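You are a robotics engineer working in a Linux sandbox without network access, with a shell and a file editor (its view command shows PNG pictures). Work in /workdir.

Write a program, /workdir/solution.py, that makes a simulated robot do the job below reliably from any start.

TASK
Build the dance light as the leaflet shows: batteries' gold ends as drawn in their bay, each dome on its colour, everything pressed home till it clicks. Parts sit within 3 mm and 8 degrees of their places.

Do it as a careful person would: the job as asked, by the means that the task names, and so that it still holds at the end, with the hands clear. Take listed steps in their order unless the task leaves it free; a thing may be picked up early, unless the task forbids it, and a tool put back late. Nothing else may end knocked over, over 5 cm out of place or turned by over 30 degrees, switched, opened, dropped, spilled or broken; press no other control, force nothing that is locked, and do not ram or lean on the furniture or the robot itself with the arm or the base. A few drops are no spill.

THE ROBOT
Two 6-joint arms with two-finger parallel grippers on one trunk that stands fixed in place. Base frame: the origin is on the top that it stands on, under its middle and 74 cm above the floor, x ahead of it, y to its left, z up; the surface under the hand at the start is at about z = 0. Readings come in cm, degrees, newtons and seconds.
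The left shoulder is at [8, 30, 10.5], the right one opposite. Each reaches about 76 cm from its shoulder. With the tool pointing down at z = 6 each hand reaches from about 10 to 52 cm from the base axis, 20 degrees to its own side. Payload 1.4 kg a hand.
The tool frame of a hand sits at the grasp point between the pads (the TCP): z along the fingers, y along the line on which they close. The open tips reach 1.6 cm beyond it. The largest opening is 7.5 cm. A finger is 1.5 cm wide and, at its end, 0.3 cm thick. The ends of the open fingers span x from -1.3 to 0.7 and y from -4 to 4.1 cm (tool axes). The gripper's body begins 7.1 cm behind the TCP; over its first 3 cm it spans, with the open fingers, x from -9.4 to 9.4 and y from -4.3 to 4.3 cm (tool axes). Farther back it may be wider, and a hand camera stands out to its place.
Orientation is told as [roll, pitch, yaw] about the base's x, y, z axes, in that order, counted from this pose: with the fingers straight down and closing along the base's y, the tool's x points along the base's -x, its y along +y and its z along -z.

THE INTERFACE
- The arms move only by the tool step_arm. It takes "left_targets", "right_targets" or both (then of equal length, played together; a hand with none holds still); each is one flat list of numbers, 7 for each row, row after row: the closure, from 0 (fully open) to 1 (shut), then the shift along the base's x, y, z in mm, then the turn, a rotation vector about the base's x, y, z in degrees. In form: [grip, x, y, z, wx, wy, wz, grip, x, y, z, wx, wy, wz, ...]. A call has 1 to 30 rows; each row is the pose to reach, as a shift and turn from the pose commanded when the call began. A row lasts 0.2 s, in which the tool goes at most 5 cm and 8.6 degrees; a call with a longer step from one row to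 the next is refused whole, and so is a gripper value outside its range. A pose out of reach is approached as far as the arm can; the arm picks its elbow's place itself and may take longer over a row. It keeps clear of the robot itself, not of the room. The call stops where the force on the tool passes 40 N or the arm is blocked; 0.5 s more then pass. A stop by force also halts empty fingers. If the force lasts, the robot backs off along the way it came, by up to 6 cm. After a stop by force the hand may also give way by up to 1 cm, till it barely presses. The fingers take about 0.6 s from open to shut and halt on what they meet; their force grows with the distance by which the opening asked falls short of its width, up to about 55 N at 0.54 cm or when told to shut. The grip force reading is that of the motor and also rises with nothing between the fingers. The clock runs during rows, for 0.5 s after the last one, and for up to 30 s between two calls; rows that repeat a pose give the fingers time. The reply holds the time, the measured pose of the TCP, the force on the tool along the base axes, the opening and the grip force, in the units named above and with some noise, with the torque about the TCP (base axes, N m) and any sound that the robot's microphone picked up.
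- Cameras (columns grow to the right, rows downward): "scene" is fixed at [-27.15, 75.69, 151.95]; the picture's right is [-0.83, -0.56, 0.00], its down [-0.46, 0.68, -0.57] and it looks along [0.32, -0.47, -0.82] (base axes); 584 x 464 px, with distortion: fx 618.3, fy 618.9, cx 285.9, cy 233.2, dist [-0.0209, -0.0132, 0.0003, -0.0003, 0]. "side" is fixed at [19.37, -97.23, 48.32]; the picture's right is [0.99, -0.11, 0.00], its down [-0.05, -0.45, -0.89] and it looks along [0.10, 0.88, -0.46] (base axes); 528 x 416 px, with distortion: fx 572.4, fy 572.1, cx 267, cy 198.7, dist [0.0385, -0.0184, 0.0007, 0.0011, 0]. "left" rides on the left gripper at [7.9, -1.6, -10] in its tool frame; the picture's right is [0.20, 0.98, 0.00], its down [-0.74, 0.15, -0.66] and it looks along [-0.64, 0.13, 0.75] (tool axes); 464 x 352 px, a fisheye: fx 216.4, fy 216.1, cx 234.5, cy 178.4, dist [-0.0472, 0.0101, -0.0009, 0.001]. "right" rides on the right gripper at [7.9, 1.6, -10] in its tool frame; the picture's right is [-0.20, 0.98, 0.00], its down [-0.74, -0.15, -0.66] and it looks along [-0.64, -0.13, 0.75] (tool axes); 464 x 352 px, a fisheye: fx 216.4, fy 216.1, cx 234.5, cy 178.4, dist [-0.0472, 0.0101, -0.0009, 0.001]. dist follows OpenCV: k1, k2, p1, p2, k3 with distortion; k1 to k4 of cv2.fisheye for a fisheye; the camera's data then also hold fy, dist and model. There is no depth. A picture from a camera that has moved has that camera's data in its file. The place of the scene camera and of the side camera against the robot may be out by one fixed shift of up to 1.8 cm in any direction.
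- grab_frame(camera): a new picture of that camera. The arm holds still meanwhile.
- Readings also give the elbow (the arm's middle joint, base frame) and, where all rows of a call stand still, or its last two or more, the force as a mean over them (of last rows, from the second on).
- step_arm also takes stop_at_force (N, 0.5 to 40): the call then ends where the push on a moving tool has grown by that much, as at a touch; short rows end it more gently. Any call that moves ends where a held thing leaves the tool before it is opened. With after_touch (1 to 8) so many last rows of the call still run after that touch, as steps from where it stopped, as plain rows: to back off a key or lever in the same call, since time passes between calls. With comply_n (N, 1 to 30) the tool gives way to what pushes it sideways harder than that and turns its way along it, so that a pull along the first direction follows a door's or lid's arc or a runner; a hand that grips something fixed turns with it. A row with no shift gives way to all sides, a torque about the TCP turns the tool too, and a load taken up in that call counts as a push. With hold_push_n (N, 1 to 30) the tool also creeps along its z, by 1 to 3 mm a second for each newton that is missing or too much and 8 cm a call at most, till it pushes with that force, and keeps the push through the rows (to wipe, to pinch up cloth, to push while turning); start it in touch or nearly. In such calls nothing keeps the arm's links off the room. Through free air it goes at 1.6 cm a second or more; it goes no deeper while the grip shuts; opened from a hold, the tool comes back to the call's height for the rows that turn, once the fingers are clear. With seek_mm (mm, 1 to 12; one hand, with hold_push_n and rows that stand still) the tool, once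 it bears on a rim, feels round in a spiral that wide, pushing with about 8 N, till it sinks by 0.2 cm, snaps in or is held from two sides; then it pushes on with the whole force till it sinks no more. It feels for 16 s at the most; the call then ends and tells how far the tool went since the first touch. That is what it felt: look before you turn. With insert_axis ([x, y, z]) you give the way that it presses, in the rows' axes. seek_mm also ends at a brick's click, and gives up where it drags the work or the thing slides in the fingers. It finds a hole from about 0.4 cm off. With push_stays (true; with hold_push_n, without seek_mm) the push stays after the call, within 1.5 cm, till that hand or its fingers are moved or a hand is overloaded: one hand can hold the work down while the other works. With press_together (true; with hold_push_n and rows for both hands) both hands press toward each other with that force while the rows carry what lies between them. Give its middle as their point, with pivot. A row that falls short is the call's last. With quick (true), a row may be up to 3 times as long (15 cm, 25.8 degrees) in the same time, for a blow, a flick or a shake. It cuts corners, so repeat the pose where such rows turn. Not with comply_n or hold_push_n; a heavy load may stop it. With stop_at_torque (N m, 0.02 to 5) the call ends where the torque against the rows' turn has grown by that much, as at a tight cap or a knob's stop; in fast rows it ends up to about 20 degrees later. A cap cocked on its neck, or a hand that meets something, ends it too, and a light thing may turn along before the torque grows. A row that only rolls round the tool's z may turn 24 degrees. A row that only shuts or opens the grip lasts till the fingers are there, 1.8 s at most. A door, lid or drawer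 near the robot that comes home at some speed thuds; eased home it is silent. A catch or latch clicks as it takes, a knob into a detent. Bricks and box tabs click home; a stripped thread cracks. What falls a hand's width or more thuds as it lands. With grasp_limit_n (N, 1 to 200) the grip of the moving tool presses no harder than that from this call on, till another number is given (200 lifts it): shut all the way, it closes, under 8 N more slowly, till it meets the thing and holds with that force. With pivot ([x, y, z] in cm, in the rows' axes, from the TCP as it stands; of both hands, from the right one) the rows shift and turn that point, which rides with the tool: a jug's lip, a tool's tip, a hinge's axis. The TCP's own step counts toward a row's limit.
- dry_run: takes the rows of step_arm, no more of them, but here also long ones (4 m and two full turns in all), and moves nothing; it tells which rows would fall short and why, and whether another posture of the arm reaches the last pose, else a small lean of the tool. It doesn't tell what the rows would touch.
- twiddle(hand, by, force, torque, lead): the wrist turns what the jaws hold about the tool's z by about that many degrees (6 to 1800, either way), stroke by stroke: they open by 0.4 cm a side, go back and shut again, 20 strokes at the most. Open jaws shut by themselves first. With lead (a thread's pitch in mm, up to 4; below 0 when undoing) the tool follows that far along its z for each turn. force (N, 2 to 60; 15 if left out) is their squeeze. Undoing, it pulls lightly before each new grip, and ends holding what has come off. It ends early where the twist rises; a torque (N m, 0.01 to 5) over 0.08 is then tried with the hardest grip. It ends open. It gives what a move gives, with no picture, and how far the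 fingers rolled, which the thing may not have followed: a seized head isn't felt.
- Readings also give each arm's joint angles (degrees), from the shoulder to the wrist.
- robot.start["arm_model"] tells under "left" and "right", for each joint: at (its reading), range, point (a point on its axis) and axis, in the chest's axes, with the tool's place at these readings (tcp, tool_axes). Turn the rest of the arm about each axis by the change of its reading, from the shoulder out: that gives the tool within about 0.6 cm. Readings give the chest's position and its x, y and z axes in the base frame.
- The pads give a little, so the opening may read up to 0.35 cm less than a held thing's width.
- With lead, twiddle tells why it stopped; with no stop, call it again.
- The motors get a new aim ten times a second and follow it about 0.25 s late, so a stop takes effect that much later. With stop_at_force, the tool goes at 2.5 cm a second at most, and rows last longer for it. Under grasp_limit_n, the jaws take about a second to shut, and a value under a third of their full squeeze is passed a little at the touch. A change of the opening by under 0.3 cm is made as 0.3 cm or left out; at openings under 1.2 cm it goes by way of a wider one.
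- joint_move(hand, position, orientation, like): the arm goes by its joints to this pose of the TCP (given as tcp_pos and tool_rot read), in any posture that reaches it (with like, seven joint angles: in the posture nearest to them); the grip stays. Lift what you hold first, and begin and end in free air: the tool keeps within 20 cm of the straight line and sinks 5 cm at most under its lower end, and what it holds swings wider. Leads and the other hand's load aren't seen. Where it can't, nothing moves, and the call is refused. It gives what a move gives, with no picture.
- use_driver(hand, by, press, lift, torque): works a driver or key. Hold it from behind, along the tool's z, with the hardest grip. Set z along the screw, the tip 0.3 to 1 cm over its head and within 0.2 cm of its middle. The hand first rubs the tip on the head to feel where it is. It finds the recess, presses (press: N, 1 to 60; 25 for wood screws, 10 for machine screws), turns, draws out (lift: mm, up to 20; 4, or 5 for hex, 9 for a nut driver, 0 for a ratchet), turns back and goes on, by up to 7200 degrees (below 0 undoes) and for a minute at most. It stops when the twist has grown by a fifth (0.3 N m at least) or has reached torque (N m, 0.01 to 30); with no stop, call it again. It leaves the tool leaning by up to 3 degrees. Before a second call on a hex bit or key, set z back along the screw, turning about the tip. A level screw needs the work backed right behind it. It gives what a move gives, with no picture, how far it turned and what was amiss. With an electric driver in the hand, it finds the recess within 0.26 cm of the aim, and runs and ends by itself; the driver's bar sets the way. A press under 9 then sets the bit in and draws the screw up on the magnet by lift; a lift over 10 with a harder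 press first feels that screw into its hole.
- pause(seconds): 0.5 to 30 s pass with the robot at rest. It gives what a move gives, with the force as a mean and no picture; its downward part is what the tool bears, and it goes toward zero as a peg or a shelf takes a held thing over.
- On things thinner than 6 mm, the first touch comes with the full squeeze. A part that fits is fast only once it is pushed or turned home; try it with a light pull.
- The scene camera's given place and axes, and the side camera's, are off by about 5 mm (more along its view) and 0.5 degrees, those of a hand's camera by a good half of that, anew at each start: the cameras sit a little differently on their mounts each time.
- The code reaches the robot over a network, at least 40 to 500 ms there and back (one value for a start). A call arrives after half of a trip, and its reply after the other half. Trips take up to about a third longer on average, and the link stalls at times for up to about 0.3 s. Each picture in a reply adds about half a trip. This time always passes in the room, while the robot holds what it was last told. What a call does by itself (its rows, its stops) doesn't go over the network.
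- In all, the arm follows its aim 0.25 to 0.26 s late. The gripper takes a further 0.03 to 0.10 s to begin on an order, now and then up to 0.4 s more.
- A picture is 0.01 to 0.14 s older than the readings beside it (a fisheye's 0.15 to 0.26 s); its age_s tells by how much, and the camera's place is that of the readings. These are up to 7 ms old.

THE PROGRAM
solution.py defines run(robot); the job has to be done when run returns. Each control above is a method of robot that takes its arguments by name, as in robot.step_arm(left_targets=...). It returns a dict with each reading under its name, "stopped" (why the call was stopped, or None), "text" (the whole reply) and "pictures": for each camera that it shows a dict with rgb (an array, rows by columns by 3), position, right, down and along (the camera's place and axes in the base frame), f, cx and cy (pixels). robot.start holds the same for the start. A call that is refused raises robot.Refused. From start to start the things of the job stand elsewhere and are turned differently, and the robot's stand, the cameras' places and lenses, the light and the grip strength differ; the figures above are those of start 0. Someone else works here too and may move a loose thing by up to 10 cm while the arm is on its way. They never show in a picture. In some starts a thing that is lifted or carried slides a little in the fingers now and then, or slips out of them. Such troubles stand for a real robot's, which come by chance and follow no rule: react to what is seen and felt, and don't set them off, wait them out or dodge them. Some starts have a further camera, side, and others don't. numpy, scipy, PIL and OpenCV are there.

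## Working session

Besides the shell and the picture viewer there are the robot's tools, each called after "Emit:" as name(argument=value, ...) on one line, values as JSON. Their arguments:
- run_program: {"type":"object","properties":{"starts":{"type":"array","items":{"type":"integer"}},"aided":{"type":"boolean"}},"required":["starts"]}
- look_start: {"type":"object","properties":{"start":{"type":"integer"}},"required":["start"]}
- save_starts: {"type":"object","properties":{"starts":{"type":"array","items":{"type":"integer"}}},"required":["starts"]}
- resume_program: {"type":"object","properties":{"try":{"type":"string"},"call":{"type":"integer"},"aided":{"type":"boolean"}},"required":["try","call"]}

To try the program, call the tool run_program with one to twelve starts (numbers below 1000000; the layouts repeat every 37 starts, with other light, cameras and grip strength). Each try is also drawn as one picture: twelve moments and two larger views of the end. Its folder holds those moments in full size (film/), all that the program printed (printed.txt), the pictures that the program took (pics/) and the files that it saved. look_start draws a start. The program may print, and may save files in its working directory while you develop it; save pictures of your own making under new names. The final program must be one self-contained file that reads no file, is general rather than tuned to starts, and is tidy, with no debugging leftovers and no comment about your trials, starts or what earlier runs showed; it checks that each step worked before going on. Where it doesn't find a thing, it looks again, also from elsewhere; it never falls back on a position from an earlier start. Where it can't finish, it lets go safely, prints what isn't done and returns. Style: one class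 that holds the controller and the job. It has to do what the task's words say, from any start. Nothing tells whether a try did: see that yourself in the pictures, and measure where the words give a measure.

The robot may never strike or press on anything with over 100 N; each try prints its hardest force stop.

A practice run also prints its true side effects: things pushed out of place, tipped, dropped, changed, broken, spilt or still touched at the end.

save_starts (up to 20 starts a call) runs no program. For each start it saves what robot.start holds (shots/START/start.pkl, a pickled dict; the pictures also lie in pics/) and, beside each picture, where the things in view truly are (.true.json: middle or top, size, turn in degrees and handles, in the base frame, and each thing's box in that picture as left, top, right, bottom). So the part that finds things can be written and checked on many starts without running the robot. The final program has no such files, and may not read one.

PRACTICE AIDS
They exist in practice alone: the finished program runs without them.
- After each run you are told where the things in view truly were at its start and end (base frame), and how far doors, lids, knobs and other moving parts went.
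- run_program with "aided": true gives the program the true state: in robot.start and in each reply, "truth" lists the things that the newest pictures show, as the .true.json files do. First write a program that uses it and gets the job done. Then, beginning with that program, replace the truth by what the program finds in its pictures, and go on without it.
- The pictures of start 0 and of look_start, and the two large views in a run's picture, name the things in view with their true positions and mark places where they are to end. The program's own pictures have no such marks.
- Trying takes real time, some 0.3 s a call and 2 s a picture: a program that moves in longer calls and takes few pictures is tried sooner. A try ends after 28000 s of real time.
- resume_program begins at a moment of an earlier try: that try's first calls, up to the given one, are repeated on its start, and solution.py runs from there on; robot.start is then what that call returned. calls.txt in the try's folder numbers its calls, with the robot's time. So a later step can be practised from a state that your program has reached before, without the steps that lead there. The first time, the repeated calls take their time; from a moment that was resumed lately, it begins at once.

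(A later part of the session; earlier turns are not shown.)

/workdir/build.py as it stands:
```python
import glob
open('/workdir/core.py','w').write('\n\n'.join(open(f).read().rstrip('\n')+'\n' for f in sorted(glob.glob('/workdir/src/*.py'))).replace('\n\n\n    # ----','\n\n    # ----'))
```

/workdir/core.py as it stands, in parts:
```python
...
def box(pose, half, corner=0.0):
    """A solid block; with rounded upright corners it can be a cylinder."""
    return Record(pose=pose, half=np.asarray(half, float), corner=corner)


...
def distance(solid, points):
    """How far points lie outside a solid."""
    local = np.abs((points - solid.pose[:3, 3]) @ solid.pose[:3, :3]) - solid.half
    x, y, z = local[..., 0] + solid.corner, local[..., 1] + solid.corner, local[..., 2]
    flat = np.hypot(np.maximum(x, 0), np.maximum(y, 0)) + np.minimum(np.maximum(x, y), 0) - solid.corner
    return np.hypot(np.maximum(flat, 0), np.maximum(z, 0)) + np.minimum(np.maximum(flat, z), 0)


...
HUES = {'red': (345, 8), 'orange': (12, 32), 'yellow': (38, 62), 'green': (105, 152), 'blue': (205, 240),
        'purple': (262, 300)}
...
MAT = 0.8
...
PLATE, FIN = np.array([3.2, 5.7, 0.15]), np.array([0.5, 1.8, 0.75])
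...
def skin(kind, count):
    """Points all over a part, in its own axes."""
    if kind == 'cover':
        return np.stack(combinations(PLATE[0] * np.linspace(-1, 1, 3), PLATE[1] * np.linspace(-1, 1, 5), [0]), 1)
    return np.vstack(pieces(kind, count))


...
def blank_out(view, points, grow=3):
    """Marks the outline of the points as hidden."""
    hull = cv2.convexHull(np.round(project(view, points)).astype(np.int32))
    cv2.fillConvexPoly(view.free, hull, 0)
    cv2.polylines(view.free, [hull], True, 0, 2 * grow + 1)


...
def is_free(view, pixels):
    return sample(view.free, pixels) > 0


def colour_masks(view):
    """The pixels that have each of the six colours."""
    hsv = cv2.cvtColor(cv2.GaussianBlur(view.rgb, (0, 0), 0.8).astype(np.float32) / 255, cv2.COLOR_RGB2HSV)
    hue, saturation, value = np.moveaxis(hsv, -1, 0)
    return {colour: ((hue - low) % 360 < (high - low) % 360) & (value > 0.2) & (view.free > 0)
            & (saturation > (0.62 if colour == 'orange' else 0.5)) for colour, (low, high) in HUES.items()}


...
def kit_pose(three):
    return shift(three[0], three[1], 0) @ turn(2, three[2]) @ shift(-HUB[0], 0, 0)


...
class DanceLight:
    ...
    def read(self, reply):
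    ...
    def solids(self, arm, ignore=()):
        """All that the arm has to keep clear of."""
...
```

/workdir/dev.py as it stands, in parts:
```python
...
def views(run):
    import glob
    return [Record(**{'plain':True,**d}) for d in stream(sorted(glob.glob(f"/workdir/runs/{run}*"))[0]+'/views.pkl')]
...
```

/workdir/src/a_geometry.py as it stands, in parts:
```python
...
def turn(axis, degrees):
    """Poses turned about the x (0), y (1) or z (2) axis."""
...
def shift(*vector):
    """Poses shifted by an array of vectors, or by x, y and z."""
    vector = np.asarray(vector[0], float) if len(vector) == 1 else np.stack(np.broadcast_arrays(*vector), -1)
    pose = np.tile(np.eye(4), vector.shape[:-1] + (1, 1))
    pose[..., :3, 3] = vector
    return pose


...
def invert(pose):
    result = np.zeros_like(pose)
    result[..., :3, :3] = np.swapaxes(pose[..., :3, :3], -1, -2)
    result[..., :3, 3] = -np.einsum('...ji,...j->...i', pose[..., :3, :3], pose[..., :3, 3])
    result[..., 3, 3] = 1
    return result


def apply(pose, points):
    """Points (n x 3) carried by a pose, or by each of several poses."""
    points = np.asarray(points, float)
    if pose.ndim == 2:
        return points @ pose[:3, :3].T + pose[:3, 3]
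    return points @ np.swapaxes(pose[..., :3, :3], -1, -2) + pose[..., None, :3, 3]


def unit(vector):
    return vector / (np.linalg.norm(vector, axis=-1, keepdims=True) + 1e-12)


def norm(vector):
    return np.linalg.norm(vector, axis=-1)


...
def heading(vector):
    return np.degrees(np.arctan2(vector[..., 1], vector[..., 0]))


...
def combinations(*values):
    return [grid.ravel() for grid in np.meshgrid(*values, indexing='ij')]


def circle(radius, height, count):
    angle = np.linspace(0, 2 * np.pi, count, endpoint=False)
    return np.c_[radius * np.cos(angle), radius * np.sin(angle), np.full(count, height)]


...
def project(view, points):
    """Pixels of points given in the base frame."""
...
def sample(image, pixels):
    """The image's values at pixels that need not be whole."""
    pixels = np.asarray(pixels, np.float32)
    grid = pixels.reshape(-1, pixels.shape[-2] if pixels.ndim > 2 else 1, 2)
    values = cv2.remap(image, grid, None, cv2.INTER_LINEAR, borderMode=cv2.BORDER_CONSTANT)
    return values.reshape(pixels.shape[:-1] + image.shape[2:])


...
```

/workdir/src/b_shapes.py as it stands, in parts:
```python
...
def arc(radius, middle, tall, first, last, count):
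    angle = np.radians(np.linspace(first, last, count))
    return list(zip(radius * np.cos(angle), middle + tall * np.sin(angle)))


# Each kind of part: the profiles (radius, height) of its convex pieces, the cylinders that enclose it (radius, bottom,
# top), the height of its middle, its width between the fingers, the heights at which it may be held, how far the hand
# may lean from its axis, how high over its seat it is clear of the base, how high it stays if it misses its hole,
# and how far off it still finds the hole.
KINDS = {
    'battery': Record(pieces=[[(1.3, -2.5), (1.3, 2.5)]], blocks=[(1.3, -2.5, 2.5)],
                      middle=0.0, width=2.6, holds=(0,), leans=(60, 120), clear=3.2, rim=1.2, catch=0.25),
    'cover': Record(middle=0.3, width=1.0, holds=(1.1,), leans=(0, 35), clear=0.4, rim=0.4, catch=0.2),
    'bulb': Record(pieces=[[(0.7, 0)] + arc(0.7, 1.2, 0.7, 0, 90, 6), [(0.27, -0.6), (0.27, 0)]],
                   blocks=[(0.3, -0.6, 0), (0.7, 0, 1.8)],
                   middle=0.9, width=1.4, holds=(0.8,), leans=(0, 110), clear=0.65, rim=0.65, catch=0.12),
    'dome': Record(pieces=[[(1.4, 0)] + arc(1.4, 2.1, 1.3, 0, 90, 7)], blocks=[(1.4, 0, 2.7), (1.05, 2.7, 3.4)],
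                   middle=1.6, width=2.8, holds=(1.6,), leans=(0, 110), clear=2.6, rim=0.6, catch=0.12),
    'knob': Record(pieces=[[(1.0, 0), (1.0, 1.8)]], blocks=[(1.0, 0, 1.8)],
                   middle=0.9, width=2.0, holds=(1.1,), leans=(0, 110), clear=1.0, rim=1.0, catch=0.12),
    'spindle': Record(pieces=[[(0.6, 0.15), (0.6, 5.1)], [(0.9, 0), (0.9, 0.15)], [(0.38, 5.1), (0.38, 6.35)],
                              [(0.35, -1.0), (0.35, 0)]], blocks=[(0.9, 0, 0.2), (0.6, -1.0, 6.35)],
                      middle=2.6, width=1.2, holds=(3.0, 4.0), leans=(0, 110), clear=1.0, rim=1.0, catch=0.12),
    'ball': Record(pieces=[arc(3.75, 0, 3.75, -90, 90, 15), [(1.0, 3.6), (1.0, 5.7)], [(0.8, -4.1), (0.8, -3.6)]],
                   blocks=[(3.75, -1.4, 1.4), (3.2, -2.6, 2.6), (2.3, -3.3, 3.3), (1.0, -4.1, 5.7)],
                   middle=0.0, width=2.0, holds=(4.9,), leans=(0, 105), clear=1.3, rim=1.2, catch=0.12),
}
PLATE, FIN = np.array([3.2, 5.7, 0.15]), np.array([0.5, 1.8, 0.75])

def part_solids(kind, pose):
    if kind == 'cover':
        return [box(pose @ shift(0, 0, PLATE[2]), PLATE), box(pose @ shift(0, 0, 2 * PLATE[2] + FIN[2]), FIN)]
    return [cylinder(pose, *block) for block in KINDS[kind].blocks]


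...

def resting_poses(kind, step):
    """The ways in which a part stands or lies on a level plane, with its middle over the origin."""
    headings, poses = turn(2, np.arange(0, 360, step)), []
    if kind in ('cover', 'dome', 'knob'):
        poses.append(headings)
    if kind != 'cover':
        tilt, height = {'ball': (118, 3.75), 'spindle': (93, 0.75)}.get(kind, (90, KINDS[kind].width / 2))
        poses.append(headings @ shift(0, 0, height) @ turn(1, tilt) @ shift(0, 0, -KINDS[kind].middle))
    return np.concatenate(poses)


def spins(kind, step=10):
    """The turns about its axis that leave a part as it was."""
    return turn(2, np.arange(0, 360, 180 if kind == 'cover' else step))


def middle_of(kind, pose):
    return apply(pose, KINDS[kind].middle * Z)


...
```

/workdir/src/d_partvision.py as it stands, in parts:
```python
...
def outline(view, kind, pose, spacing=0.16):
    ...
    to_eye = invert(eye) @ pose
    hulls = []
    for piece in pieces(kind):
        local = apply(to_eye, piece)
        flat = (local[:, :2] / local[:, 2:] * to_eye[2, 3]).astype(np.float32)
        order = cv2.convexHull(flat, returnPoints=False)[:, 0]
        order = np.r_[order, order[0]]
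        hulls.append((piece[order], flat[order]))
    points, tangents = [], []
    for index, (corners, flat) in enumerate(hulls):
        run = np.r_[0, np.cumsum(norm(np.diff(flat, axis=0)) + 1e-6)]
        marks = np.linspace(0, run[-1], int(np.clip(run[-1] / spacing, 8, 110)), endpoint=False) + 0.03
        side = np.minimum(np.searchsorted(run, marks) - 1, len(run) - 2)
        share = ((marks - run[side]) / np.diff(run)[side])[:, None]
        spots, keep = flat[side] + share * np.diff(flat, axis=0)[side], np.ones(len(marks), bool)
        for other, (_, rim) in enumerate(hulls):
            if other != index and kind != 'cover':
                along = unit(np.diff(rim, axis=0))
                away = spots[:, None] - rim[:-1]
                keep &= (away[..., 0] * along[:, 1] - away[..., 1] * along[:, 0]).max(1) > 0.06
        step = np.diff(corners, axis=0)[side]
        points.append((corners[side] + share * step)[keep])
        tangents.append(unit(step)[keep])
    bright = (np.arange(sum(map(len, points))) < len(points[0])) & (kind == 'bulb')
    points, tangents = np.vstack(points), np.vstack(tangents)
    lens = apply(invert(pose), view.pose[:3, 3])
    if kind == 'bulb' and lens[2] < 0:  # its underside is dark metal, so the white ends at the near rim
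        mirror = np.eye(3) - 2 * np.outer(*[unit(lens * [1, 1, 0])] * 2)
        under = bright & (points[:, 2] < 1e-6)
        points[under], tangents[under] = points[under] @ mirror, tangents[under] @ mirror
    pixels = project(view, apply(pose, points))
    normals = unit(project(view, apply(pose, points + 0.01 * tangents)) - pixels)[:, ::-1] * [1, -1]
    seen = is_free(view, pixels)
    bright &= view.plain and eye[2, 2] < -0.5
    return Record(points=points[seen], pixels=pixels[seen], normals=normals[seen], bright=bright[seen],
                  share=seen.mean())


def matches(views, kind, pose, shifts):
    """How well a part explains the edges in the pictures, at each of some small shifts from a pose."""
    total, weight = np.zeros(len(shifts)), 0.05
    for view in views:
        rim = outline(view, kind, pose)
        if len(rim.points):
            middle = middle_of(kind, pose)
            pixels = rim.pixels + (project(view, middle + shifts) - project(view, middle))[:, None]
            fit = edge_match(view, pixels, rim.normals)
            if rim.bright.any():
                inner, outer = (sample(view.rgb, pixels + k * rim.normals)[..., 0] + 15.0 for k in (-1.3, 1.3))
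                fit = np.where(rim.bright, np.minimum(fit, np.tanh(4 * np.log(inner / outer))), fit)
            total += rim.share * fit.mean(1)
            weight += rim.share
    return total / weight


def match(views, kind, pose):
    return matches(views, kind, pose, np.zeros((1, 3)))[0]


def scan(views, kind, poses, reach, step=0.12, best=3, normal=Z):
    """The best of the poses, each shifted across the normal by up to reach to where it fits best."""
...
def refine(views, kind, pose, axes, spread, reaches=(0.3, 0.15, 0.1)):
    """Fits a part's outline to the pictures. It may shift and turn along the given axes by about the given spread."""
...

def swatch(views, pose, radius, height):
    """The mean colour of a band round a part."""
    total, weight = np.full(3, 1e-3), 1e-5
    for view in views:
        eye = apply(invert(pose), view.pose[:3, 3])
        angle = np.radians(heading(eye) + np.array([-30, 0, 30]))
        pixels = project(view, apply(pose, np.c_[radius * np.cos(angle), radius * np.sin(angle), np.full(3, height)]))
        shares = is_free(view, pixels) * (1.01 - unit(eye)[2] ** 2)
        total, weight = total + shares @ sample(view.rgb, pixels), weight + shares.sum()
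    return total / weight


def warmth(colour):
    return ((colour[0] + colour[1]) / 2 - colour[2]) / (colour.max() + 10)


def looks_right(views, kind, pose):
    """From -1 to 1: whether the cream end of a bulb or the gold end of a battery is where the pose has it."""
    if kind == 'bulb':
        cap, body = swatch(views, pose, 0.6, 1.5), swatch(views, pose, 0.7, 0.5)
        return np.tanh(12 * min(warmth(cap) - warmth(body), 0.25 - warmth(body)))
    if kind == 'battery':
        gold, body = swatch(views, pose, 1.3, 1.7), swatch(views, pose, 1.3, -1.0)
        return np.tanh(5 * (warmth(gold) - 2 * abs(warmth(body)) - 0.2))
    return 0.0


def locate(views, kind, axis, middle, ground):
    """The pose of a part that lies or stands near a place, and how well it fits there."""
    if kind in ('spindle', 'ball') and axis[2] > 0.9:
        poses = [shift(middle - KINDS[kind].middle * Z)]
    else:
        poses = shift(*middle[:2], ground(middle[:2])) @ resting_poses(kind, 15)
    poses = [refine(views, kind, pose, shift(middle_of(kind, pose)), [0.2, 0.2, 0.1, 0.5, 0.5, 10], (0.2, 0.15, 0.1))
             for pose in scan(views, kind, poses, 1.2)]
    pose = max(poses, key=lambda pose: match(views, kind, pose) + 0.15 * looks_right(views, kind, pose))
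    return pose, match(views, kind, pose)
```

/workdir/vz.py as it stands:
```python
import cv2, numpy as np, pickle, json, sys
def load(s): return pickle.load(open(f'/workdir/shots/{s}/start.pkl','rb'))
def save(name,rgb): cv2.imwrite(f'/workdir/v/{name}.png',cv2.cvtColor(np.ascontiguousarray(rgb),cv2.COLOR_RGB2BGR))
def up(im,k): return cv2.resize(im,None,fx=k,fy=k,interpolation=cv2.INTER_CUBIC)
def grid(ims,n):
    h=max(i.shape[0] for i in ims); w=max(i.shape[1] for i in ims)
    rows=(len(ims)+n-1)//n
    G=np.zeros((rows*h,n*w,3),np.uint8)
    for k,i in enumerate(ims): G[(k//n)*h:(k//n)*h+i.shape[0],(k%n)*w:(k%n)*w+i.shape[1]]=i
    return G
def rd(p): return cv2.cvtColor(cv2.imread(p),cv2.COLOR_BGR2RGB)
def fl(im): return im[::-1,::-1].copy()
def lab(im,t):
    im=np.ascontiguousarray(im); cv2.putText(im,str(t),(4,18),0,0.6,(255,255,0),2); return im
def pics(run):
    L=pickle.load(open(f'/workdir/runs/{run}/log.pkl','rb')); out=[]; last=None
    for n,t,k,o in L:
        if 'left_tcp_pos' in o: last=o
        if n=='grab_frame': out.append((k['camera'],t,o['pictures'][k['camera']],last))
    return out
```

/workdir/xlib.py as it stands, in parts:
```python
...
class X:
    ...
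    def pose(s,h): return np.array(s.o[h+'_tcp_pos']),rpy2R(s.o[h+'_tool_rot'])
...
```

```bash
cd /workdir && cat > src/e_room.py <<'E'
# ---------------------------------------------------------------- seeing the room

CELL = 0.25
CELLS = np.stack(np.meshgrid(np.arange(0, 84, CELL), np.arange(-72, 72, CELL), indexing='ij'), -1)
MAT_SIZE = np.array([29.4, 21.0])
LEAFLET_SIZE, LEAFLET_LEAN = (42, 30), 25
TUB_HEIGHT, WOOD_HEIGHT = 11, 0.8


def looks(view):
    """For each thing that a pixel may show, the pixels that look like it."""
    if not hasattr(view, 'looks'):
        rgb = cv2.GaussianBlur(view.rgb, (0, 0), 0.8).astype(np.float32) + 1
        grey = (view.free > 0) & (np.ptp(rgb, axis=2) < 0.18 * rgb.max(2)) & (rgb.max(2) > 60)
        rgb /= np.median(rgb[grey], 0) if grey.any() else 100
        hue, saturation, value = np.moveaxis(cv2.cvtColor(rgb, cv2.COLOR_RGB2HSV), -1, 0)
        around = cv2.morphologyEx(value, cv2.MORPH_OPEN, np.ones((21, 21), np.uint8))
        contrast = np.abs(value - cv2.GaussianBlur(value, (0, 0), 2)) / (value + 0.3)

        def tinted(low, high, least, most):
            return (hue > low) & (hue < high) & (saturation > least) & (saturation < most)
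        masks = dict(colour_masks(view), mat=tinted(150, 198, 0.16, 0.55), tub=tinted(198, 230, 0.16, 0.55),
                     wood=tinted(15, 55, 0.22, 0.6) & (value > 0.8), gold=tinted(25, 58, 0.45, 1),
                     table=(saturation < 0.1) & (value > 0.5), paper=(saturation < 0.2) & (value > 1.15),
                     pale=np.clip(2.5 * (value - np.maximum(around, 0.85) - 0.12), 0, 1) * (saturation < 0.33),
                     glitter=np.clip(20 * contrast - 0.3, 0, 1) * (saturation < 0.5))
        view.looks = {name: np.float32(mask) for name, mask in masks.items()}
    return view.looks


def clarity(view, points):
    """How well a picture shows points on the table: best from near and above."""
    away = view.pose[:3, 3] - points
    return (30 * np.maximum(away[..., 2], 0) / norm(away) ** 2) ** 3 * is_free(view, project(view, points))


def overhead(views, height, *names):
    """Maps of a level plane: how well each cell is seen, and how much it has of each of the named looks."""
    points = np.dstack([CELLS, np.broadcast_to(height, CELLS.shape[:2])]).astype(np.float32)
    seen, maps = 1e-3, [0] * len(names)
    for view in views:
        pixels, weight = project(view, points), clarity(view, points)
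        seen = seen + weight
        maps = [total + weight * sample(looks(view)[name], pixels) for total, name in zip(maps, names)]
    return [seen] + [total / seen for total in maps]


def mean_over(chart, size):
    """The mean of a map over a rectangle round each cell."""
    cells = 2 * np.round(np.array(size) / CELL / 2).astype(int) + 1
    return cv2.blur(np.float32(chart), (int(cells[1]), int(cells[0])), borderType=cv2.BORDER_CONSTANT)


def peaks(chart, apart, least, most):
    """The places of a map's highest peaks."""
    chart, found = chart.copy(), []
    while len(found) < most and chart.max() > least:
        found.append(CELLS[np.unravel_index(chart.argmax(), chart.shape)])
        chart[norm(CELLS - found[-1]) < apart] = 0
    return found


def at_cells(chart, places):
    return sample(np.float32(chart), ((places[..., :2] - CELLS[0, 0]) / CELL)[..., ::-1])


def patches(mask, least):
    """The upright rectangles (middle, half size) round a map's patches that cover at least so much."""
    stats = cv2.connectedComponentsWithStats(np.uint8(mask))[2][1:]
    return [(CELLS[0, 0] + CELL * (np.array([top, left]) + np.array([rows - 1, columns - 1]) / 2),
             CELL * np.array([rows, columns]) / 2) for left, top, columns, rows, area in stats if area * CELL ** 2 > least]


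def ground(room, places):
    """The height of the table, or of a mat, at the places."""
    return MAT * np.any([(np.abs(places[..., :2] - mat) < MAT_SIZE / 2).all(-1) for mat in room.mats], 0)


def map_room(views):
    """The mats, the leaflet, the tub and the wall, and which cells are open table."""
    mat = overhead(views, MAT, 'mat')[1]
    room = Record(mats=peaks(mean_over(mat, MAT_SIZE), MAT_SIZE[0], 0.4, 2))
    if len(room.mats) < 2:
        return None
    room.solids = [box(shift(*middle, MAT / 2), (*MAT_SIZE / 2, MAT / 2)) for middle in room.mats]

    seen, paper, table = overhead(views, 0, 'paper', 'table')
    strip = mean_over(paper, (1.5, LEAFLET_SIZE[0]))
    foot = peaks(np.roll(strip, -3, 0) - np.roll(strip, 4, 0), 1, 0.25, 1)
    if not foot:
        return None
    leaflet = shift(*foot[0], 0) @ turn(1, LEAFLET_LEAN) @ shift(6, 0, LEAFLET_SIZE[1] / 2)
    tall = [box(leaflet, (6.2, LEAFLET_SIZE[0] / 2 + 0.5, LEAFLET_SIZE[1] / 2 + 0.5))]

    tub = mean_over(overhead(views, TUB_HEIGHT, 'tub')[1], (1, 1)) > 0.6
    tall += [box(shift(*middle, TUB_HEIGHT / 2), (*half + 0.7, TUB_HEIGHT / 2 + 0.5)) for middle, half in patches(tub, 40)]

    beside = np.abs(np.abs(CELLS[0, :, 1] - foot[0][1]) - LEAFLET_SIZE[0] / 2 - 18) < 10
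    rows = np.average(table[:, beside], 1, seen[:, beside]) > 0.4
    tall.append(box(shift(CELLS[rows, 0, 0].max(initial=foot[0][0] + 15) + 10, 0, 30), (10, 90, 30)))

    points = np.dstack([CELLS, np.ones(CELLS.shape[:2])])
    bare = cv2.morphologyEx(np.uint8(table + mat > 0.5), cv2.MORPH_CLOSE, np.ones((41, 41), np.uint8)) > 0
    room.open = bare & np.all([distance(solid, points) > 0 for solid in tall], 0)
    room.solids += tall
    return room
E
cat > t20.py <<'E'
from dev import *
import vz
def survey(s):
    V=[v for v in views(f'011_start{s}') if v.tag=='survey']
    K=kit_pose(V[-1].state[34:])
    for v in V:
        blank_out(v,apply(K,np.stack(combinations((-12,0,12),(-7.5,0,7.5),(0,4.2)),1)),1)
    return V,K
def chart(m): return np.ascontiguousarray((np.clip(m,0,1)*255).astype(np.uint8)[::-1,::-1])
if __name__=='__main__':
  ims=[]
  for s in (0,7,8,19,30,32,34,35):
    V,K=survey(s); t=time.time(); room=map_room(V)
    print(s,round(time.time()-t,1),room.mats,[(b.pose[:3,3],b.half) for b in room.solids[2:]])
    g=ground(room,CELLS); _,pale,gold=overhead(V,g+1,'pale','gold'); _,wood=overhead(V,1.4,'wood'); _,gl=overhead(V,g+4.5,'glitter')
    if s in(7,8,30,35): ims+=[chart(np.dstack([pale+gold+wood*.8,pale+gold,pale+.3*room.open])),chart(np.dstack([gl,gl,gl+.3*room.open]))]
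  vz.save('a',vz.grid(ims,2))
E
python3 build.py && python3 t20.py
```

```text
0 4.2 [array([ 35.75, -34.  ]), array([35.25, 20.  ])] [(array([64.28, -5.5 , 11.06]), array([ 6.2, 21.5, 15.5])), (array([43.5, 47.5,  5.5]), array([15.57, 13.07,  6.  ])), (array([83.25,  0.  , 30.  ]), array([10., 90., 30.]))]
7 3.5 [array([ 35.75, -24.  ]), array([35.75, 29.75])] [(array([65.53, 10.  , 11.06]), array([ 6.2, 21.5, 15.5])), (array([44. , 56.5,  5.5]), array([15.57, 10.07,  6.  ])), (array([83.,  0., 30.]), array([10., 90., 30.]))]
8 3.5 [array([ 35.75, -23.5 ]), array([35.5, 30. ])] [(array([64.78,  7.  , 11.06]), array([ 6.2, 21.5, 15.5])), (array([44.12, 57.12,  5.5 ]), array([15.45, 11.45,  6.  ])), (array([83.25,  0.  , 30.  ]), array([10., 90., 30.]))]
19 3.8 [array([ 30.75, -24.  ]), array([30.25, 30.5 ])] [(array([60.28,  3.25, 11.06]), array([ 6.2, 21.5, 15.5])), (array([38.62, 57.75,  5.5 ]), array([16.2 , 10.82,  6.  ])), (array([78.5,  0. , 30. ]), array([10., 90., 30.]))]
30 3.0 [array([ 35.75, -14.  ]), array([35.5, 40. ])] [(array([65.78, 16.5 , 11.06]), array([ 6.2, 21.5, 15.5])), (array([37.5 , 64.75,  5.5 ]), array([8.32, 7.58, 6.  ])), (array([51.88, 63.25,  5.5 ]), array([7.2 , 9.07, 6.  ])), (array([83.,  0., 30.]), array([10., 90., 30.]))]
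32 3.3 [array([ 35.5 , -24.25]), array([35.5 , 30.25])] [(array([65.53,  5.  , 11.06]), array([ 6.2, 21.5, 15.5])), (array([43.75, 57.25,  5.5 ]), array([15.32, 11.32,  6.  ])), (array([83.25,  0.  , 30.  ]), array([10., 90., 30.]))]
34 2.7 [array([ 35.75, -14.  ]), array([35.75, 40.  ])] [(array([65.53, 13.  , 11.06]), array([ 6.2, 21.5, 15.5])), (array([43.62, 61.  ,  5.5 ]), array([15.7 , 11.32,  6.  ])), (array([83.25,  0.  , 30.  ]), array([10., 90., 30.]))]
35 3.5 [array([ 35.75, -14.25]), array([35.25, 40.25])] [(array([65.28,  9.5 , 11.06]), array([ 6.2, 21.5, 15.5])), (array([37.25, 63.38,  5.5 ]), array([8.32, 8.95, 6.  ])), (array([51.62, 63.25,  5.5 ]), array([7.2 , 9.07, 6.  ])), (array([83.,  0., 30.]), array([10., 90., 30.]))]
```

View /workdir/v/a.png

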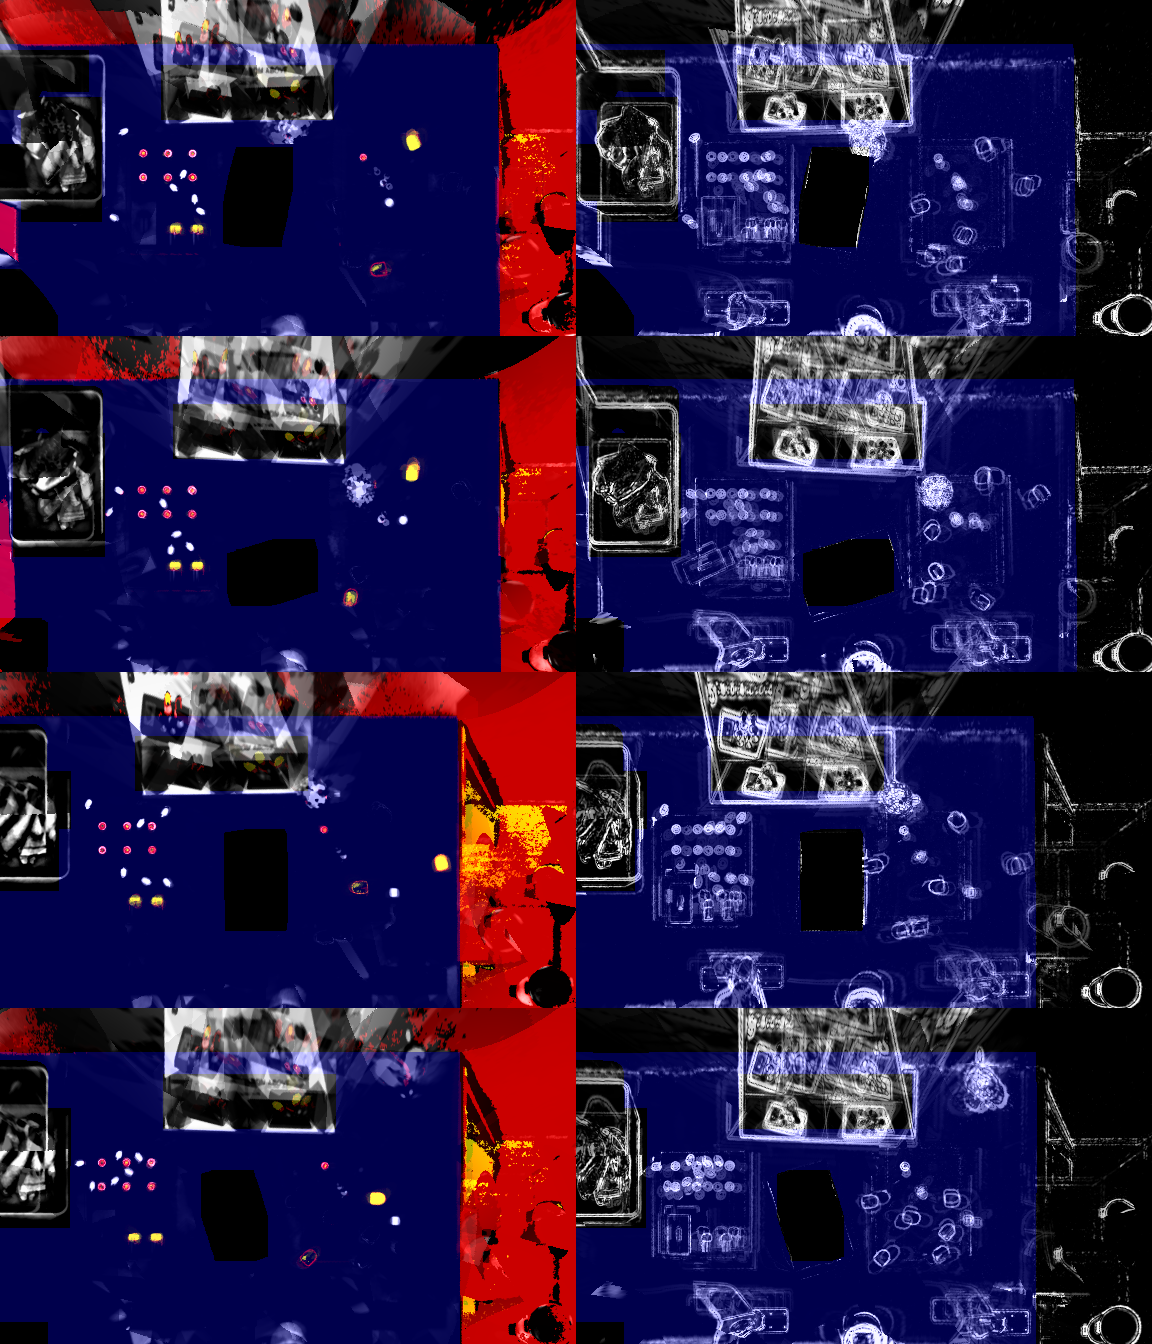

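```bash
cd /workdir && python3 - <<'E'
import re
p='src/e_room.py'; s=open(p).read()
old=s[s.index("    leaflet = shift(*foot[0], 0)"):s.index("    tub = mean_over(")]
new='''    x, y, yaw = combinations(np.arange(-1.5, 1.6, CELL), np.arange(-6, 6.1, 0.5), np.arange(-10, 11))
    feet = shift(foot[0][0] + x, foot[0][1] + y, 0) @ turn(2, yaw)
    inside = np.stack(combinations((0.4, 0.9), np.linspace(-0.49, 0.49, 40) * LEAFLET_SIZE[0], [0]), 1)
    foot = feet[(at_cells(paper, apply(feet, inside)) - at_cells(paper, apply(feet, inside - 1.3 * X))).sum(1).argmax()]
    tall = [box(foot @ turn(1, LEAFLET_LEAN) @ shift(10, 0, LEAFLET_SIZE[1] / 2),
                (10.2, LEAFLET_SIZE[0] / 2 + 0.5, LEAFLET_SIZE[1] / 2 + 0.5))]

'''
s=s.replace(old,new).replace("- foot[0][1]) - LEAFLET_SIZE[0] / 2 - 18)","- foot[1, 3]) - LEAFLET_SIZE[0] / 2 - 18)").replace("initial=foot[0][0] + 15","initial=foot[0, 3] + 15")
s+='''

def find_wood(views, room, parts):
    """The wooden rings, rails and holders on the mats."""
    wood = (overhead(views, MAT + 0.6, 'wood')[1] > 0.4) & (mean_over(ground(room, CELLS), (1.5, 1.5)) > 0.99 * MAT)
    for part in parts:
        if part.kind in ('battery', 'dome', 'ball'):
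            wood &= norm(CELLS - part.pose[:2, 3]) > 0.5 + np.abs(skin(part.kind, 8) @ part.pose[:2, :3].T).max()
    return [box(shift(*middle, MAT + WOOD_HEIGHT / 2), (*half, WOOD_HEIGHT / 2), half.min())
            for middle, half in patches(wood, 0.4)]


def cover_chart(edges):
    """How much like the outline of the cover a map's edges are round each cell."""
    points = np.stack(combinations(*[np.arange(-28, 29) * CELL] * 2, [0]), 1)
    best = 0
    for yaw in range(0, 180, 6):
        away = distance(box(turn(2, yaw), PLATE * [1, 1, 100]), points).reshape(57, 57)
        rim, inner = np.abs(away) < 0.3, (away < -0.6) & (away > -1.6)
        best = np.maximum(best, cv2.filter2D(np.float32(edges), -1, np.float32(rim / rim.sum() - inner / inner.sum())))
    return best


def suspects(views, level):
    """Places where parts may be, as (kinds, colour, place); those that are the easiest to tell come first."""
    *colours, gold, pale = overhead(views, level + 1.2, *HUES, 'gold', 'pale')[1:]
    flat, low, middle, high = (overhead(views, level + height, 'glitter')[1] for height in (0.3, 1.3, 4.5, 7.0))
    charts = [(('dome',), colour, mean_over(chart, (2, 2)), 3, 0.35, 3) for colour, chart in zip(HUES, colours)]
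    charts += [(('battery',), None, mean_over(gold, (1.5, 1.5)), 2.4, 0.25, 8),
               (('ball',), None, mean_over(middle, (5, 5)), 6, 0.2, 3),
               (('cover',), None, cover_chart(flat), 4, 0.06, 4),
               (('spindle',), None, np.minimum(mean_over(low, (1.5, 1.5)), mean_over(high, (1, 1))), 2, 0.15, 8),
               (('bulb', 'knob'), None, mean_over(pale, (1, 1)), 1.3, 0.15, 24)]
    return charts
'''
open(p,'w').write(s)
E
cat > t21.py <<'E'
from t20 import *
for s in (0,7,8,32):
    V,K=survey(s); room=map_room(V); L=room.solids[2].pose@shift(-10,0,-15)@turn(1,-25); out=[]
    for lean in range(10,46,3):
        P=apply(L@turn(1,lean),np.stack(combinations([0],np.arange(-19,19,.3),np.arange(2,16,.3)),1)); I=[];W=[]
        for v in V:
            u=project(v,P); w=is_free(v,u)&(norm(P-v.pose[:3,3])<45)&(apply(invert(L@turn(1,lean)),v.pose[:3,3])[0]<-8)
            if w.mean()>.3: g=sample(v.rgb,u)[:,1].astype(float); I.append((g-g[w].mean())/g[w].std()); W.append(w)
        I=np.array(I);W=np.array(W); m=(I*W).sum(0)/(W.sum(0)+1e-9); out.append(round(float((((I-m)**2)*W).sum()/W.sum()),2))
    print(s,L[:2,3],round(heading(L[:3,0])),len(I),dict(zip(range(10,46,3),out)))
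E
python3 build.py && python3 t21.py
```

```text
0 [52.25 -5.5 ] 0 6 {10: 0.34, 13: 0.3, 16: 0.25, 19: 0.2, 22: 0.15, 25: 0.09, 28: 0.05, 31: 0.06, 34: 0.12, 37: 0.18, 40: 0.23, 43: 0.27}
7 [54.   9.5] 2 3 {10: 0.28, 13: 0.24, 16: 0.2, 19: 0.16, 22: 0.11, 25: 0.06, 28: 0.06, 31: 0.08, 34: 0.12, 37: 0.17, 40: 0.2, 43: 0.23}
8 [53.   6.5] -3 3 {10: 0.32, 13: 0.28, 16: 0.24, 19: 0.19, 22: 0.14, 25: 0.09, 28: 0.06, 31: 0.11, 34: 0.17, 37: 0.19, 40: 0.23, 43: 0.27}
32 [53.75  5.  ] 1 3 {10: 0.31, 13: 0.28, 16: 0.25, 19: 0.21, 22: 0.17, 25: 0.13, 28: 0.1, 31: 0.09, 34: 0.12, 37: 0.15, 40: 0.19, 43: 0.23}
```

```bash
cd /workdir && python3 - <<'E'
p='src/b_shapes.py'; s=open(p).read()
old=s[s.index("# Each kind of part:"):s.index("PLATE, FIN =")]
new='''# Each kind of part: the profiles (radius, height) of its convex pieces, the cylinders that enclose it (radius, bottom,
# top), the height of its middle, how high it stands in its holder, its width between the fingers, the heights at which
# it may be held, how far the hand may lean from its axis, how high over its seat it is clear of the base, how high it
# stays if it misses its hole, and how far off it still finds the hole.
KINDS = {
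    'battery': Record(pieces=[[(1.3, -2.5), (1.3, 2.5)]], blocks=[(1.3, -2.5, 2.5)], middle=0.0, stands=2.5,
                      width=2.6, holds=(0,), leans=(60, 120), clear=3.2, rim=1.2, catch=0.25),
    'cover': Record(middle=0.3, stands=0, width=1.2, holds=(1.1,), leans=(0, 35), clear=0.4, rim=0.4, catch=0.2),
    'bulb': Record(pieces=[[(0.7, 0)] + arc(0.7, 1.2, 0.7, 0, 90, 6), [(0.27, -0.6), (0.27, 0)]],
                   blocks=[(0.3, -0.6, 0), (0.7, 0, 1.8)], middle=0.9, stands=0.75,
                   width=1.4, holds=(0.8,), leans=(0, 110), clear=0.65, rim=0.58, catch=0.12),
    'dome': Record(pieces=[[(1.4, 0)] + arc(1.4, 2.1, 1.3, 0, 90, 7)], blocks=[(1.4, 0, 2.7), (1.05, 2.7, 3.4)],
                   middle=1.6, stands=0, width=2.8, holds=(1.6,), leans=(0, 110), clear=2.6, rim=0.6, catch=0.12),
    'knob': Record(pieces=[[(1.0, 0), (1.0, 1.8)]], blocks=[(1.0, 0, 1.8)], middle=0.9, stands=0,
                   width=2.0, holds=(1.1,), leans=(0, 110), clear=1.0, rim=1.0, catch=0.12),
    'spindle': Record(pieces=[[(0.6, 0.3), (0.6, 5.1)], [(0.9, 0), (0.9, 0.3)], [(0.38, 5.1), (0.38, 6.35)],
                              [(0.38, -1.2), (0.38, 0)]], blocks=[(0.9, 0, 0.3), (0.6, -1.2, 6.35)], middle=2.6, stands=1.2,
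                      width=1.2, holds=(2.0, 3.0), leans=(0, 110), clear=1.2, rim=1.2, catch=0.12),
    'ball': Record(pieces=[arc(3.75, 0, 3.75, -90, 90, 15), [(1.0, 3.6), (1.0, 5.7)], [(0.8, -4.1), (0.8, -3.6)]],
                   blocks=[(3.75, -1.4, 1.4), (3.2, -2.6, 2.6), (2.3, -3.3, 3.3), (1.0, -4.1, 5.7)], middle=0.0, stands=4.5,
                   width=2.0, holds=(4.9,), leans=(0, 105), clear=1.3, rim=1.2, catch=0.12),
}
'''
s=s.replace(old,new)
old=s[s.index("def resting_poses"):s.index("def spins")]
new='''def resting_poses(kind, step):
    """The ways in which a part stands and lies on a level plane, with its middle over the origin."""
    headings = turn(2, np.arange(0, 360, step))
    if kind == 'cover':
        return turn(2, np.arange(0, 180, step / 2))
    tilt, height = {'ball': (120, 3.75), 'spindle': (93.5, 0.75)}.get(kind, (90, KINDS[kind].width / 2))
    lying = headings @ shift(0, 0, height) @ turn(1, tilt) @ shift(0, 0, -KINDS[kind].middle)
    return np.concatenate([[shift(0, 0, KINDS[kind].stands)], lying])


'''
s=s.replace(old,new); open(p,'w').write(s)

p='src/d_partvision.py'; s=open(p).read()
s=s.replace("""    points, tangents = [], []
""","""    points, tangents, counts = [], [], []
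""").replace("""        step = np.diff(corners, axis=0)[side]
""","""        step = np.diff(corners, axis=0)[side]
        counts.append(len(marks))
""").replace("""                  share=seen.mean())""","""                  share=seen.mean(), length=counts[0] * seen.mean())""")
s=s.replace("""            total += rim.share * fit.mean(1)
            weight += rim.share
    return total / weight""","""            total += rim.share * (fit - 0.3).sum(1) / rim.length
            weight += rim.share
    return 0.3 * weight / (weight + 0.1) + total / weight""")
old=s[s.index("def swatch("):]
new='''def swatch(views, pose, radius, height):
    """The mean colour of a band round a part."""
    total, weight = np.full(3, 1e-3), 1e-5
    for view in views:
        eye = apply(invert(pose), view.pose[:3, 3])
        angle = np.radians(heading(eye) + np.array([-30, 0, 30]))
        pixels = project(view, apply(pose, np.c_[radius * np.cos(angle), radius * np.sin(angle), np.full(3, height)]))
        shares = is_free(view, pixels) * (1.01 - unit(eye)[2] ** 2)
        total, weight = total + shares @ sample(view.rgb, pixels), weight + shares.sum()
    return total / weight


def warmth(colour):
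    return ((colour[0] + colour[1]) / 2 - colour[2]) / (colour.max() + 10)


def hole_below(views, pose):
    """Above zero if the lower end of the knob shows a dark hole and the upper end none."""
    total = 0
    for view in views:
        facing = unit(view.pose[:3, 3] - pose[:3, 3]) @ pose[:3, 2]
        face = np.vstack([circle(radius, 1.8 * (facing > 0), 8) for radius in (0.15, 0.7)])
        pixels = project(view, apply(pose, face))
        if is_free(view, pixels).all():
            middle, rim = sample(view.rgb, pixels).reshape(2, -1).mean(1) + 10
            total -= facing * (0.88 - middle / rim)
    return total


def looks_right(views, kind, pose):
    """From -1 to 1: whether a bulb's cream end, a battery's gold end or the knob's hole is where the pose has it."""
    if kind == 'bulb':
        cap, body = swatch(views, pose, 0.6, 1.5), swatch(views, pose, 0.7, 0.5)
        return np.tanh(12 * min(warmth(cap) - warmth(body), 0.25 - warmth(body)))
    if kind == 'battery':
        gold, body = swatch(views, pose, 1.3, 1.7), swatch(views, pose, 1.3, -1.0)
        return np.tanh(5 * (warmth(gold) - 2 * abs(warmth(body)) - 0.2))
    if kind == 'knob':
        return np.tanh(5 * hole_below(views, pose) - 8 * max(abs(warmth(swatch(views, pose, 1.0, 0.9))) - 0.08, 0))
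    return 0.0


def merit_of(views, kind, pose):
    return match(views, kind, pose) + 0.15 * looks_right(views, kind, pose)


def locate(views, kind, place, levels, reach, step):
    """The pose of a part that lies or stands on one of the levels near a place, and how well it fits there."""
    poses = (shift(*place[:2], levels)[:, None] @ resting_poses(kind, step)).reshape(-1, 4, 4)
    poses = [refine(views, kind, pose, shift(middle_of(kind, pose)), [0.2, 0.2, 0.1, 0.5, 0.5, 10], (0.2, 0.15, 0.1))
             for pose in scan(views, kind, poses, reach, max(0.12, reach / 10))]
    pose = max(poses, key=lambda pose: merit_of(views, kind, pose))
    return pose, merit_of(views, kind, pose)
'''
s=s.replace(old,new); open(p,'w').write(s)

p='src/e_room.py'; s=open(p).read()
s=s.replace("(42, 30), 25","(42, 30), 27")
old=s[s.index("def suspects("):]
new='''def levels_near(level, place):
    """The heights of what a part near a place may rest on."""
    return np.unique(level[norm(CELLS - place[:2]) < 2])


def find_parts(views, level, where):
    """The parts that rest on the given cells, the plainest first."""
    *colours, gold, pale = overhead(views, level + 1.2, *HUES, 'gold', 'pale')[1:]
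    flat, low, middle, high = (overhead(views, level + height, 'glitter')[1] for height in (0.3, 1.3, 4.5, 7.0))
    # What to look for: kinds, colour, a map of where they may be, its least peak, how many peaks, and how far off.
    searches = [(['dome'], colour, mean_over(chart, (2, 2)), 0.35, 3, 1.0) for colour, chart in zip(HUES, colours)]
    searches += [(['battery'], None, mean_over(gold, (1.5, 1.5)), 0.25, 6, 2.2),
                 (['ball'], None, mean_over(middle, (5, 5)), 0.2, 2, 2.0),
                 (['cover'], None, cover_chart(flat), 0.06, 3, 1.0),
                 (['bulb', 'knob'], None, mean_over(pale, (1, 1)), 0.15, 16, 0.8),
                 (['spindle'], None, np.minimum(mean_over(low, (1.5, 1.5)), mean_over(high, (1, 1))), 0.15, 4, 1.2)]
    parts, where = [], where.copy()
    for kinds, colour, chart, least, most, reach in searches:
        for place in peaks(chart * where, 1.3 * max(reach, KINDS[kinds[0]].width), least, most):
            if at_cells(where, place) > 0.5:
                near = sorted(views, key=lambda view: -clarity(view, np.r_[place, 1] + circle(1.5, 0, 4)).min())[:3]
                fits = [locate(near, kind, place, levels_near(level, place), reach, 30) + (kind,) for kind in kinds]
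                pose, fit, kind = max(fits, key=lambda item: item[1])
                print(kinds, colour, place, at_cells(chart, place).round(2), [round(f[1], 2) for f in fits], middle_of(kind, pose), pose[:3, 2]) if DEBUG else 0
                if fit > KINDS[kind].least:
                    parts.append(Record(kind=kind, colour=colour, pose=pose, fit=fit, built=False))
                    points = np.dstack([CELLS, np.full(level.shape, middle_of(kind, pose)[2])])
                    where &= np.all([distance(solid, points) > 0.2 for solid in part_solids(kind, pose)], 0)
    return sorted(parts, key=lambda part: -part.fit)
DEBUG = False
'''
s=s.replace(old,new); open(p,'w').write(s)
E
cat > t22.py <<'E'
from t20 import *
import sys
for k in KINDS.values(): k.least=.5
core.DEBUG=True
for s in sys.argv[1:]:
    V,K=survey(s); room=map_room(V); t=time.time()
    pts=np.dstack([CELLS,np.ones(CELLS.shape[:2])])
    where=room.open&(distance(box(K,(12,7.5,5)),pts)>0)&(CELLS[...,0]>8)
    P=find_parts(V,ground(room,CELLS),where); print(s,time.time()-t,len(P))
E
python3 build.py && python3 t22.py 30
```

```text
['dome'] red [ 47.75 -23.75] 0.98 [np.float64(0.89)] [ 47.5  -23.75   2.34] [-0.67 -0.74  0.01]
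['dome'] orange [ 30. -18.] 0.94 [np.float64(0.84)] [ 30.06 -18.11   2.18] [-0.05  1.   -0.  ]
['dome'] yellow [ 36.  -38.5] 1.0 [np.float64(0.84)] [ 36.16 -38.33   1.51] [0.97 0.23 0.  ]
['dome'] yellow [26.75 32.75] 0.63 [np.float64(0.41)] [25.89 32.44  2.08] [-1.    0.02  0.  ]
['dome'] yellow [27.   38.25] 0.54 [np.float64(0.44)] [27.   38.35  2.19] [0.   0.01 1.  ]
['dome'] green [ 18.5 -13.5] 0.69 [np.float64(0.78)] [ 18.29 -13.87   1.37] [-0.13  0.99 -0.  ]
['dome'] blue [35.75 -3.25] 0.92 [np.float64(0.84)] [35.79 -2.39  1.49] [ 0.16 -0.99  0.01]
['dome'] purple [18. -9.] 0.74 [np.float64(0.8)] [17.88 -9.43  1.47] [-0.2   0.98  0.  ]
['battery'] None [26.75 32.75] 0.82 [np.float64(0.75)] [25.29 32.62  1.91] [ 1.   -0.01 -0.  ]
['battery'] None [27.   38.25] 0.75 [np.float64(0.75)] [25.22 38.19  2.  ] [1.   0.01 0.01]
['battery'] None [ 36.25 -40.  ] 0.56 [np.float64(0.35)] [ 36.33 -39.66   1.24] [-0.04  1.   -0.01]
['battery'] None [ 35.25 -36.75] 0.36 [np.float64(0.32)] [ 35.6  -37.09   1.35] [ 0.55 -0.83 -0.  ]
['ball'] None [53.5  22.75] 0.69 [np.float64(0.32)] [55.39 24.41  4.41] [-0.02  0.02  1.  ]
['ball'] None [53.5 25.5] 0.67 [np.float64(0.33)] [55.28 26.46  3.69] [ 0.05 -0.86 -0.5 ]
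['cover'] None [50. 24.] 0.34 [np.float64(0.1)] [50.34 23.91  0.3 ] [-0.    0.01  1.  ]
['cover'] None [35.5 35. ] 0.33 [np.float64(0.01)] [35.54 35.31  0.92] [ 0. -0.  1.]
['cover'] None [27.75 46.  ] 0.32 [np.float64(0.96)] [27.82 46.07  1.1 ] [-0. -0.  1.]
['bulb', 'knob'] None [ 28.75 -26.75] 0.99 [np.float64(0.59), np.float64(0.82)] [ 28.76 -26.71   0.94] [-0.  0.  1.]
['bulb', 'knob'] None [73. 39.] 0.98 [np.float64(0.14), np.float64(0.27)] [73.58 39.04  1.05] [-0.98 -0.19 -0.  ]
['bulb', 'knob'] None [53.75 25.25] 0.96 [np.float64(0.35), np.float64(0.2)] [54.19 24.54  0.78] [-0.25 -0.97  0.  ]
['bulb', 'knob'] None [53.75 27.5 ] 0.96 [np.float64(0.11), np.float64(0.29)] [54.38 27.86  1.02] [0.05 1.   0.  ]
['bulb', 'knob'] None [53.75 29.5 ] 0.95 [np.float64(0.08), np.float64(0.3)] [54.36 28.79  1.04] [-0.02  1.    0.  ]
['bulb', 'knob'] None [33.75 41.  ] 0.95 [np.float64(0.86), np.float64(0.65)] [33.68 41.03  1.49] [-1.    0.07  0.  ]
['bulb', 'knob'] None [53.75 23.25] 0.94 [np.float64(0.32), np.float64(0.28)] [54.06 23.14  0.75] [-0.24 -0.97  0.  ]
['bulb', 'knob'] None [46.   36.75] 0.94 [np.float64(0.97), np.float64(0.64)] [45.96 36.76  1.45] [-0.81  0.58  0.  ]
['bulb', 'knob'] None [53.75 20.75] 0.94 [np.float64(0.09), np.float64(0.2)] [54.65 20.12  0.99] [0. 0. 1.]
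['bulb', 'knob'] None [31.25 30.  ] 0.93 [np.float64(0.82), np.float64(0.56)] [31.38 30.16  1.43] [0.79 0.61 0.  ]
['bulb', 'knob'] None [48.75 30.75] 0.93 [np.float64(0.67), np.float64(0.57)] [48.94 30.61  1.58] [ 0. -0.  1.]
['bulb', 'knob'] None [51.   49.75] 0.93 [np.float64(0.81), np.float64(0.49)] [50.71 49.84  1.32] [-0.89  0.45  0.  ]
['bulb', 'knob'] None [31.5  35.25] 0.92 [np.float64(0.83), np.float64(0.67)] [31.64 35.37  1.42] [0.5  0.86 0.  ]
['bulb', 'knob'] None [54.25 -1.  ] 0.84 [np.float64(0.1), np.float64(0.31)] [55.02 -1.5   0.97] [-1.   -0.07  0.  ]
['bulb', 'knob'] None [54.75 -7.  ] 0.82 [np.float64(0.13), np.float64(0.4)] [55.14 -6.41  0.86] [ 0. -0.  1.]
['bulb', 'knob'] None [54.   10.25] 0.82 [np.float64(0.24), np.float64(0.26)] [54.41  9.4   1.02] [-0.03 -1.    0.  ]
['spindle'] None [49.75 30.  ] 0.76 [np.float64(0.29)] [51.13 29.67  1.48] [ 0.08  0.99 -0.06]
['spindle'] None [67.5  -6.25] 0.71 [np.float64(0.18)] [67.39 -6.84  0.78] [ 1.    0.06 -0.05]
['spindle'] None [52.75 22.  ] 0.7 [np.float64(0.63)] [53.93 23.01  0.82] [ 0.02  1.   -0.06]
['spindle'] None [44.5  46.75] 0.7 [np.float64(0.32)] [45.26 46.27  4.42] [-0.01 -0.01  1.  ]
30 16.359932899475098 17
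```

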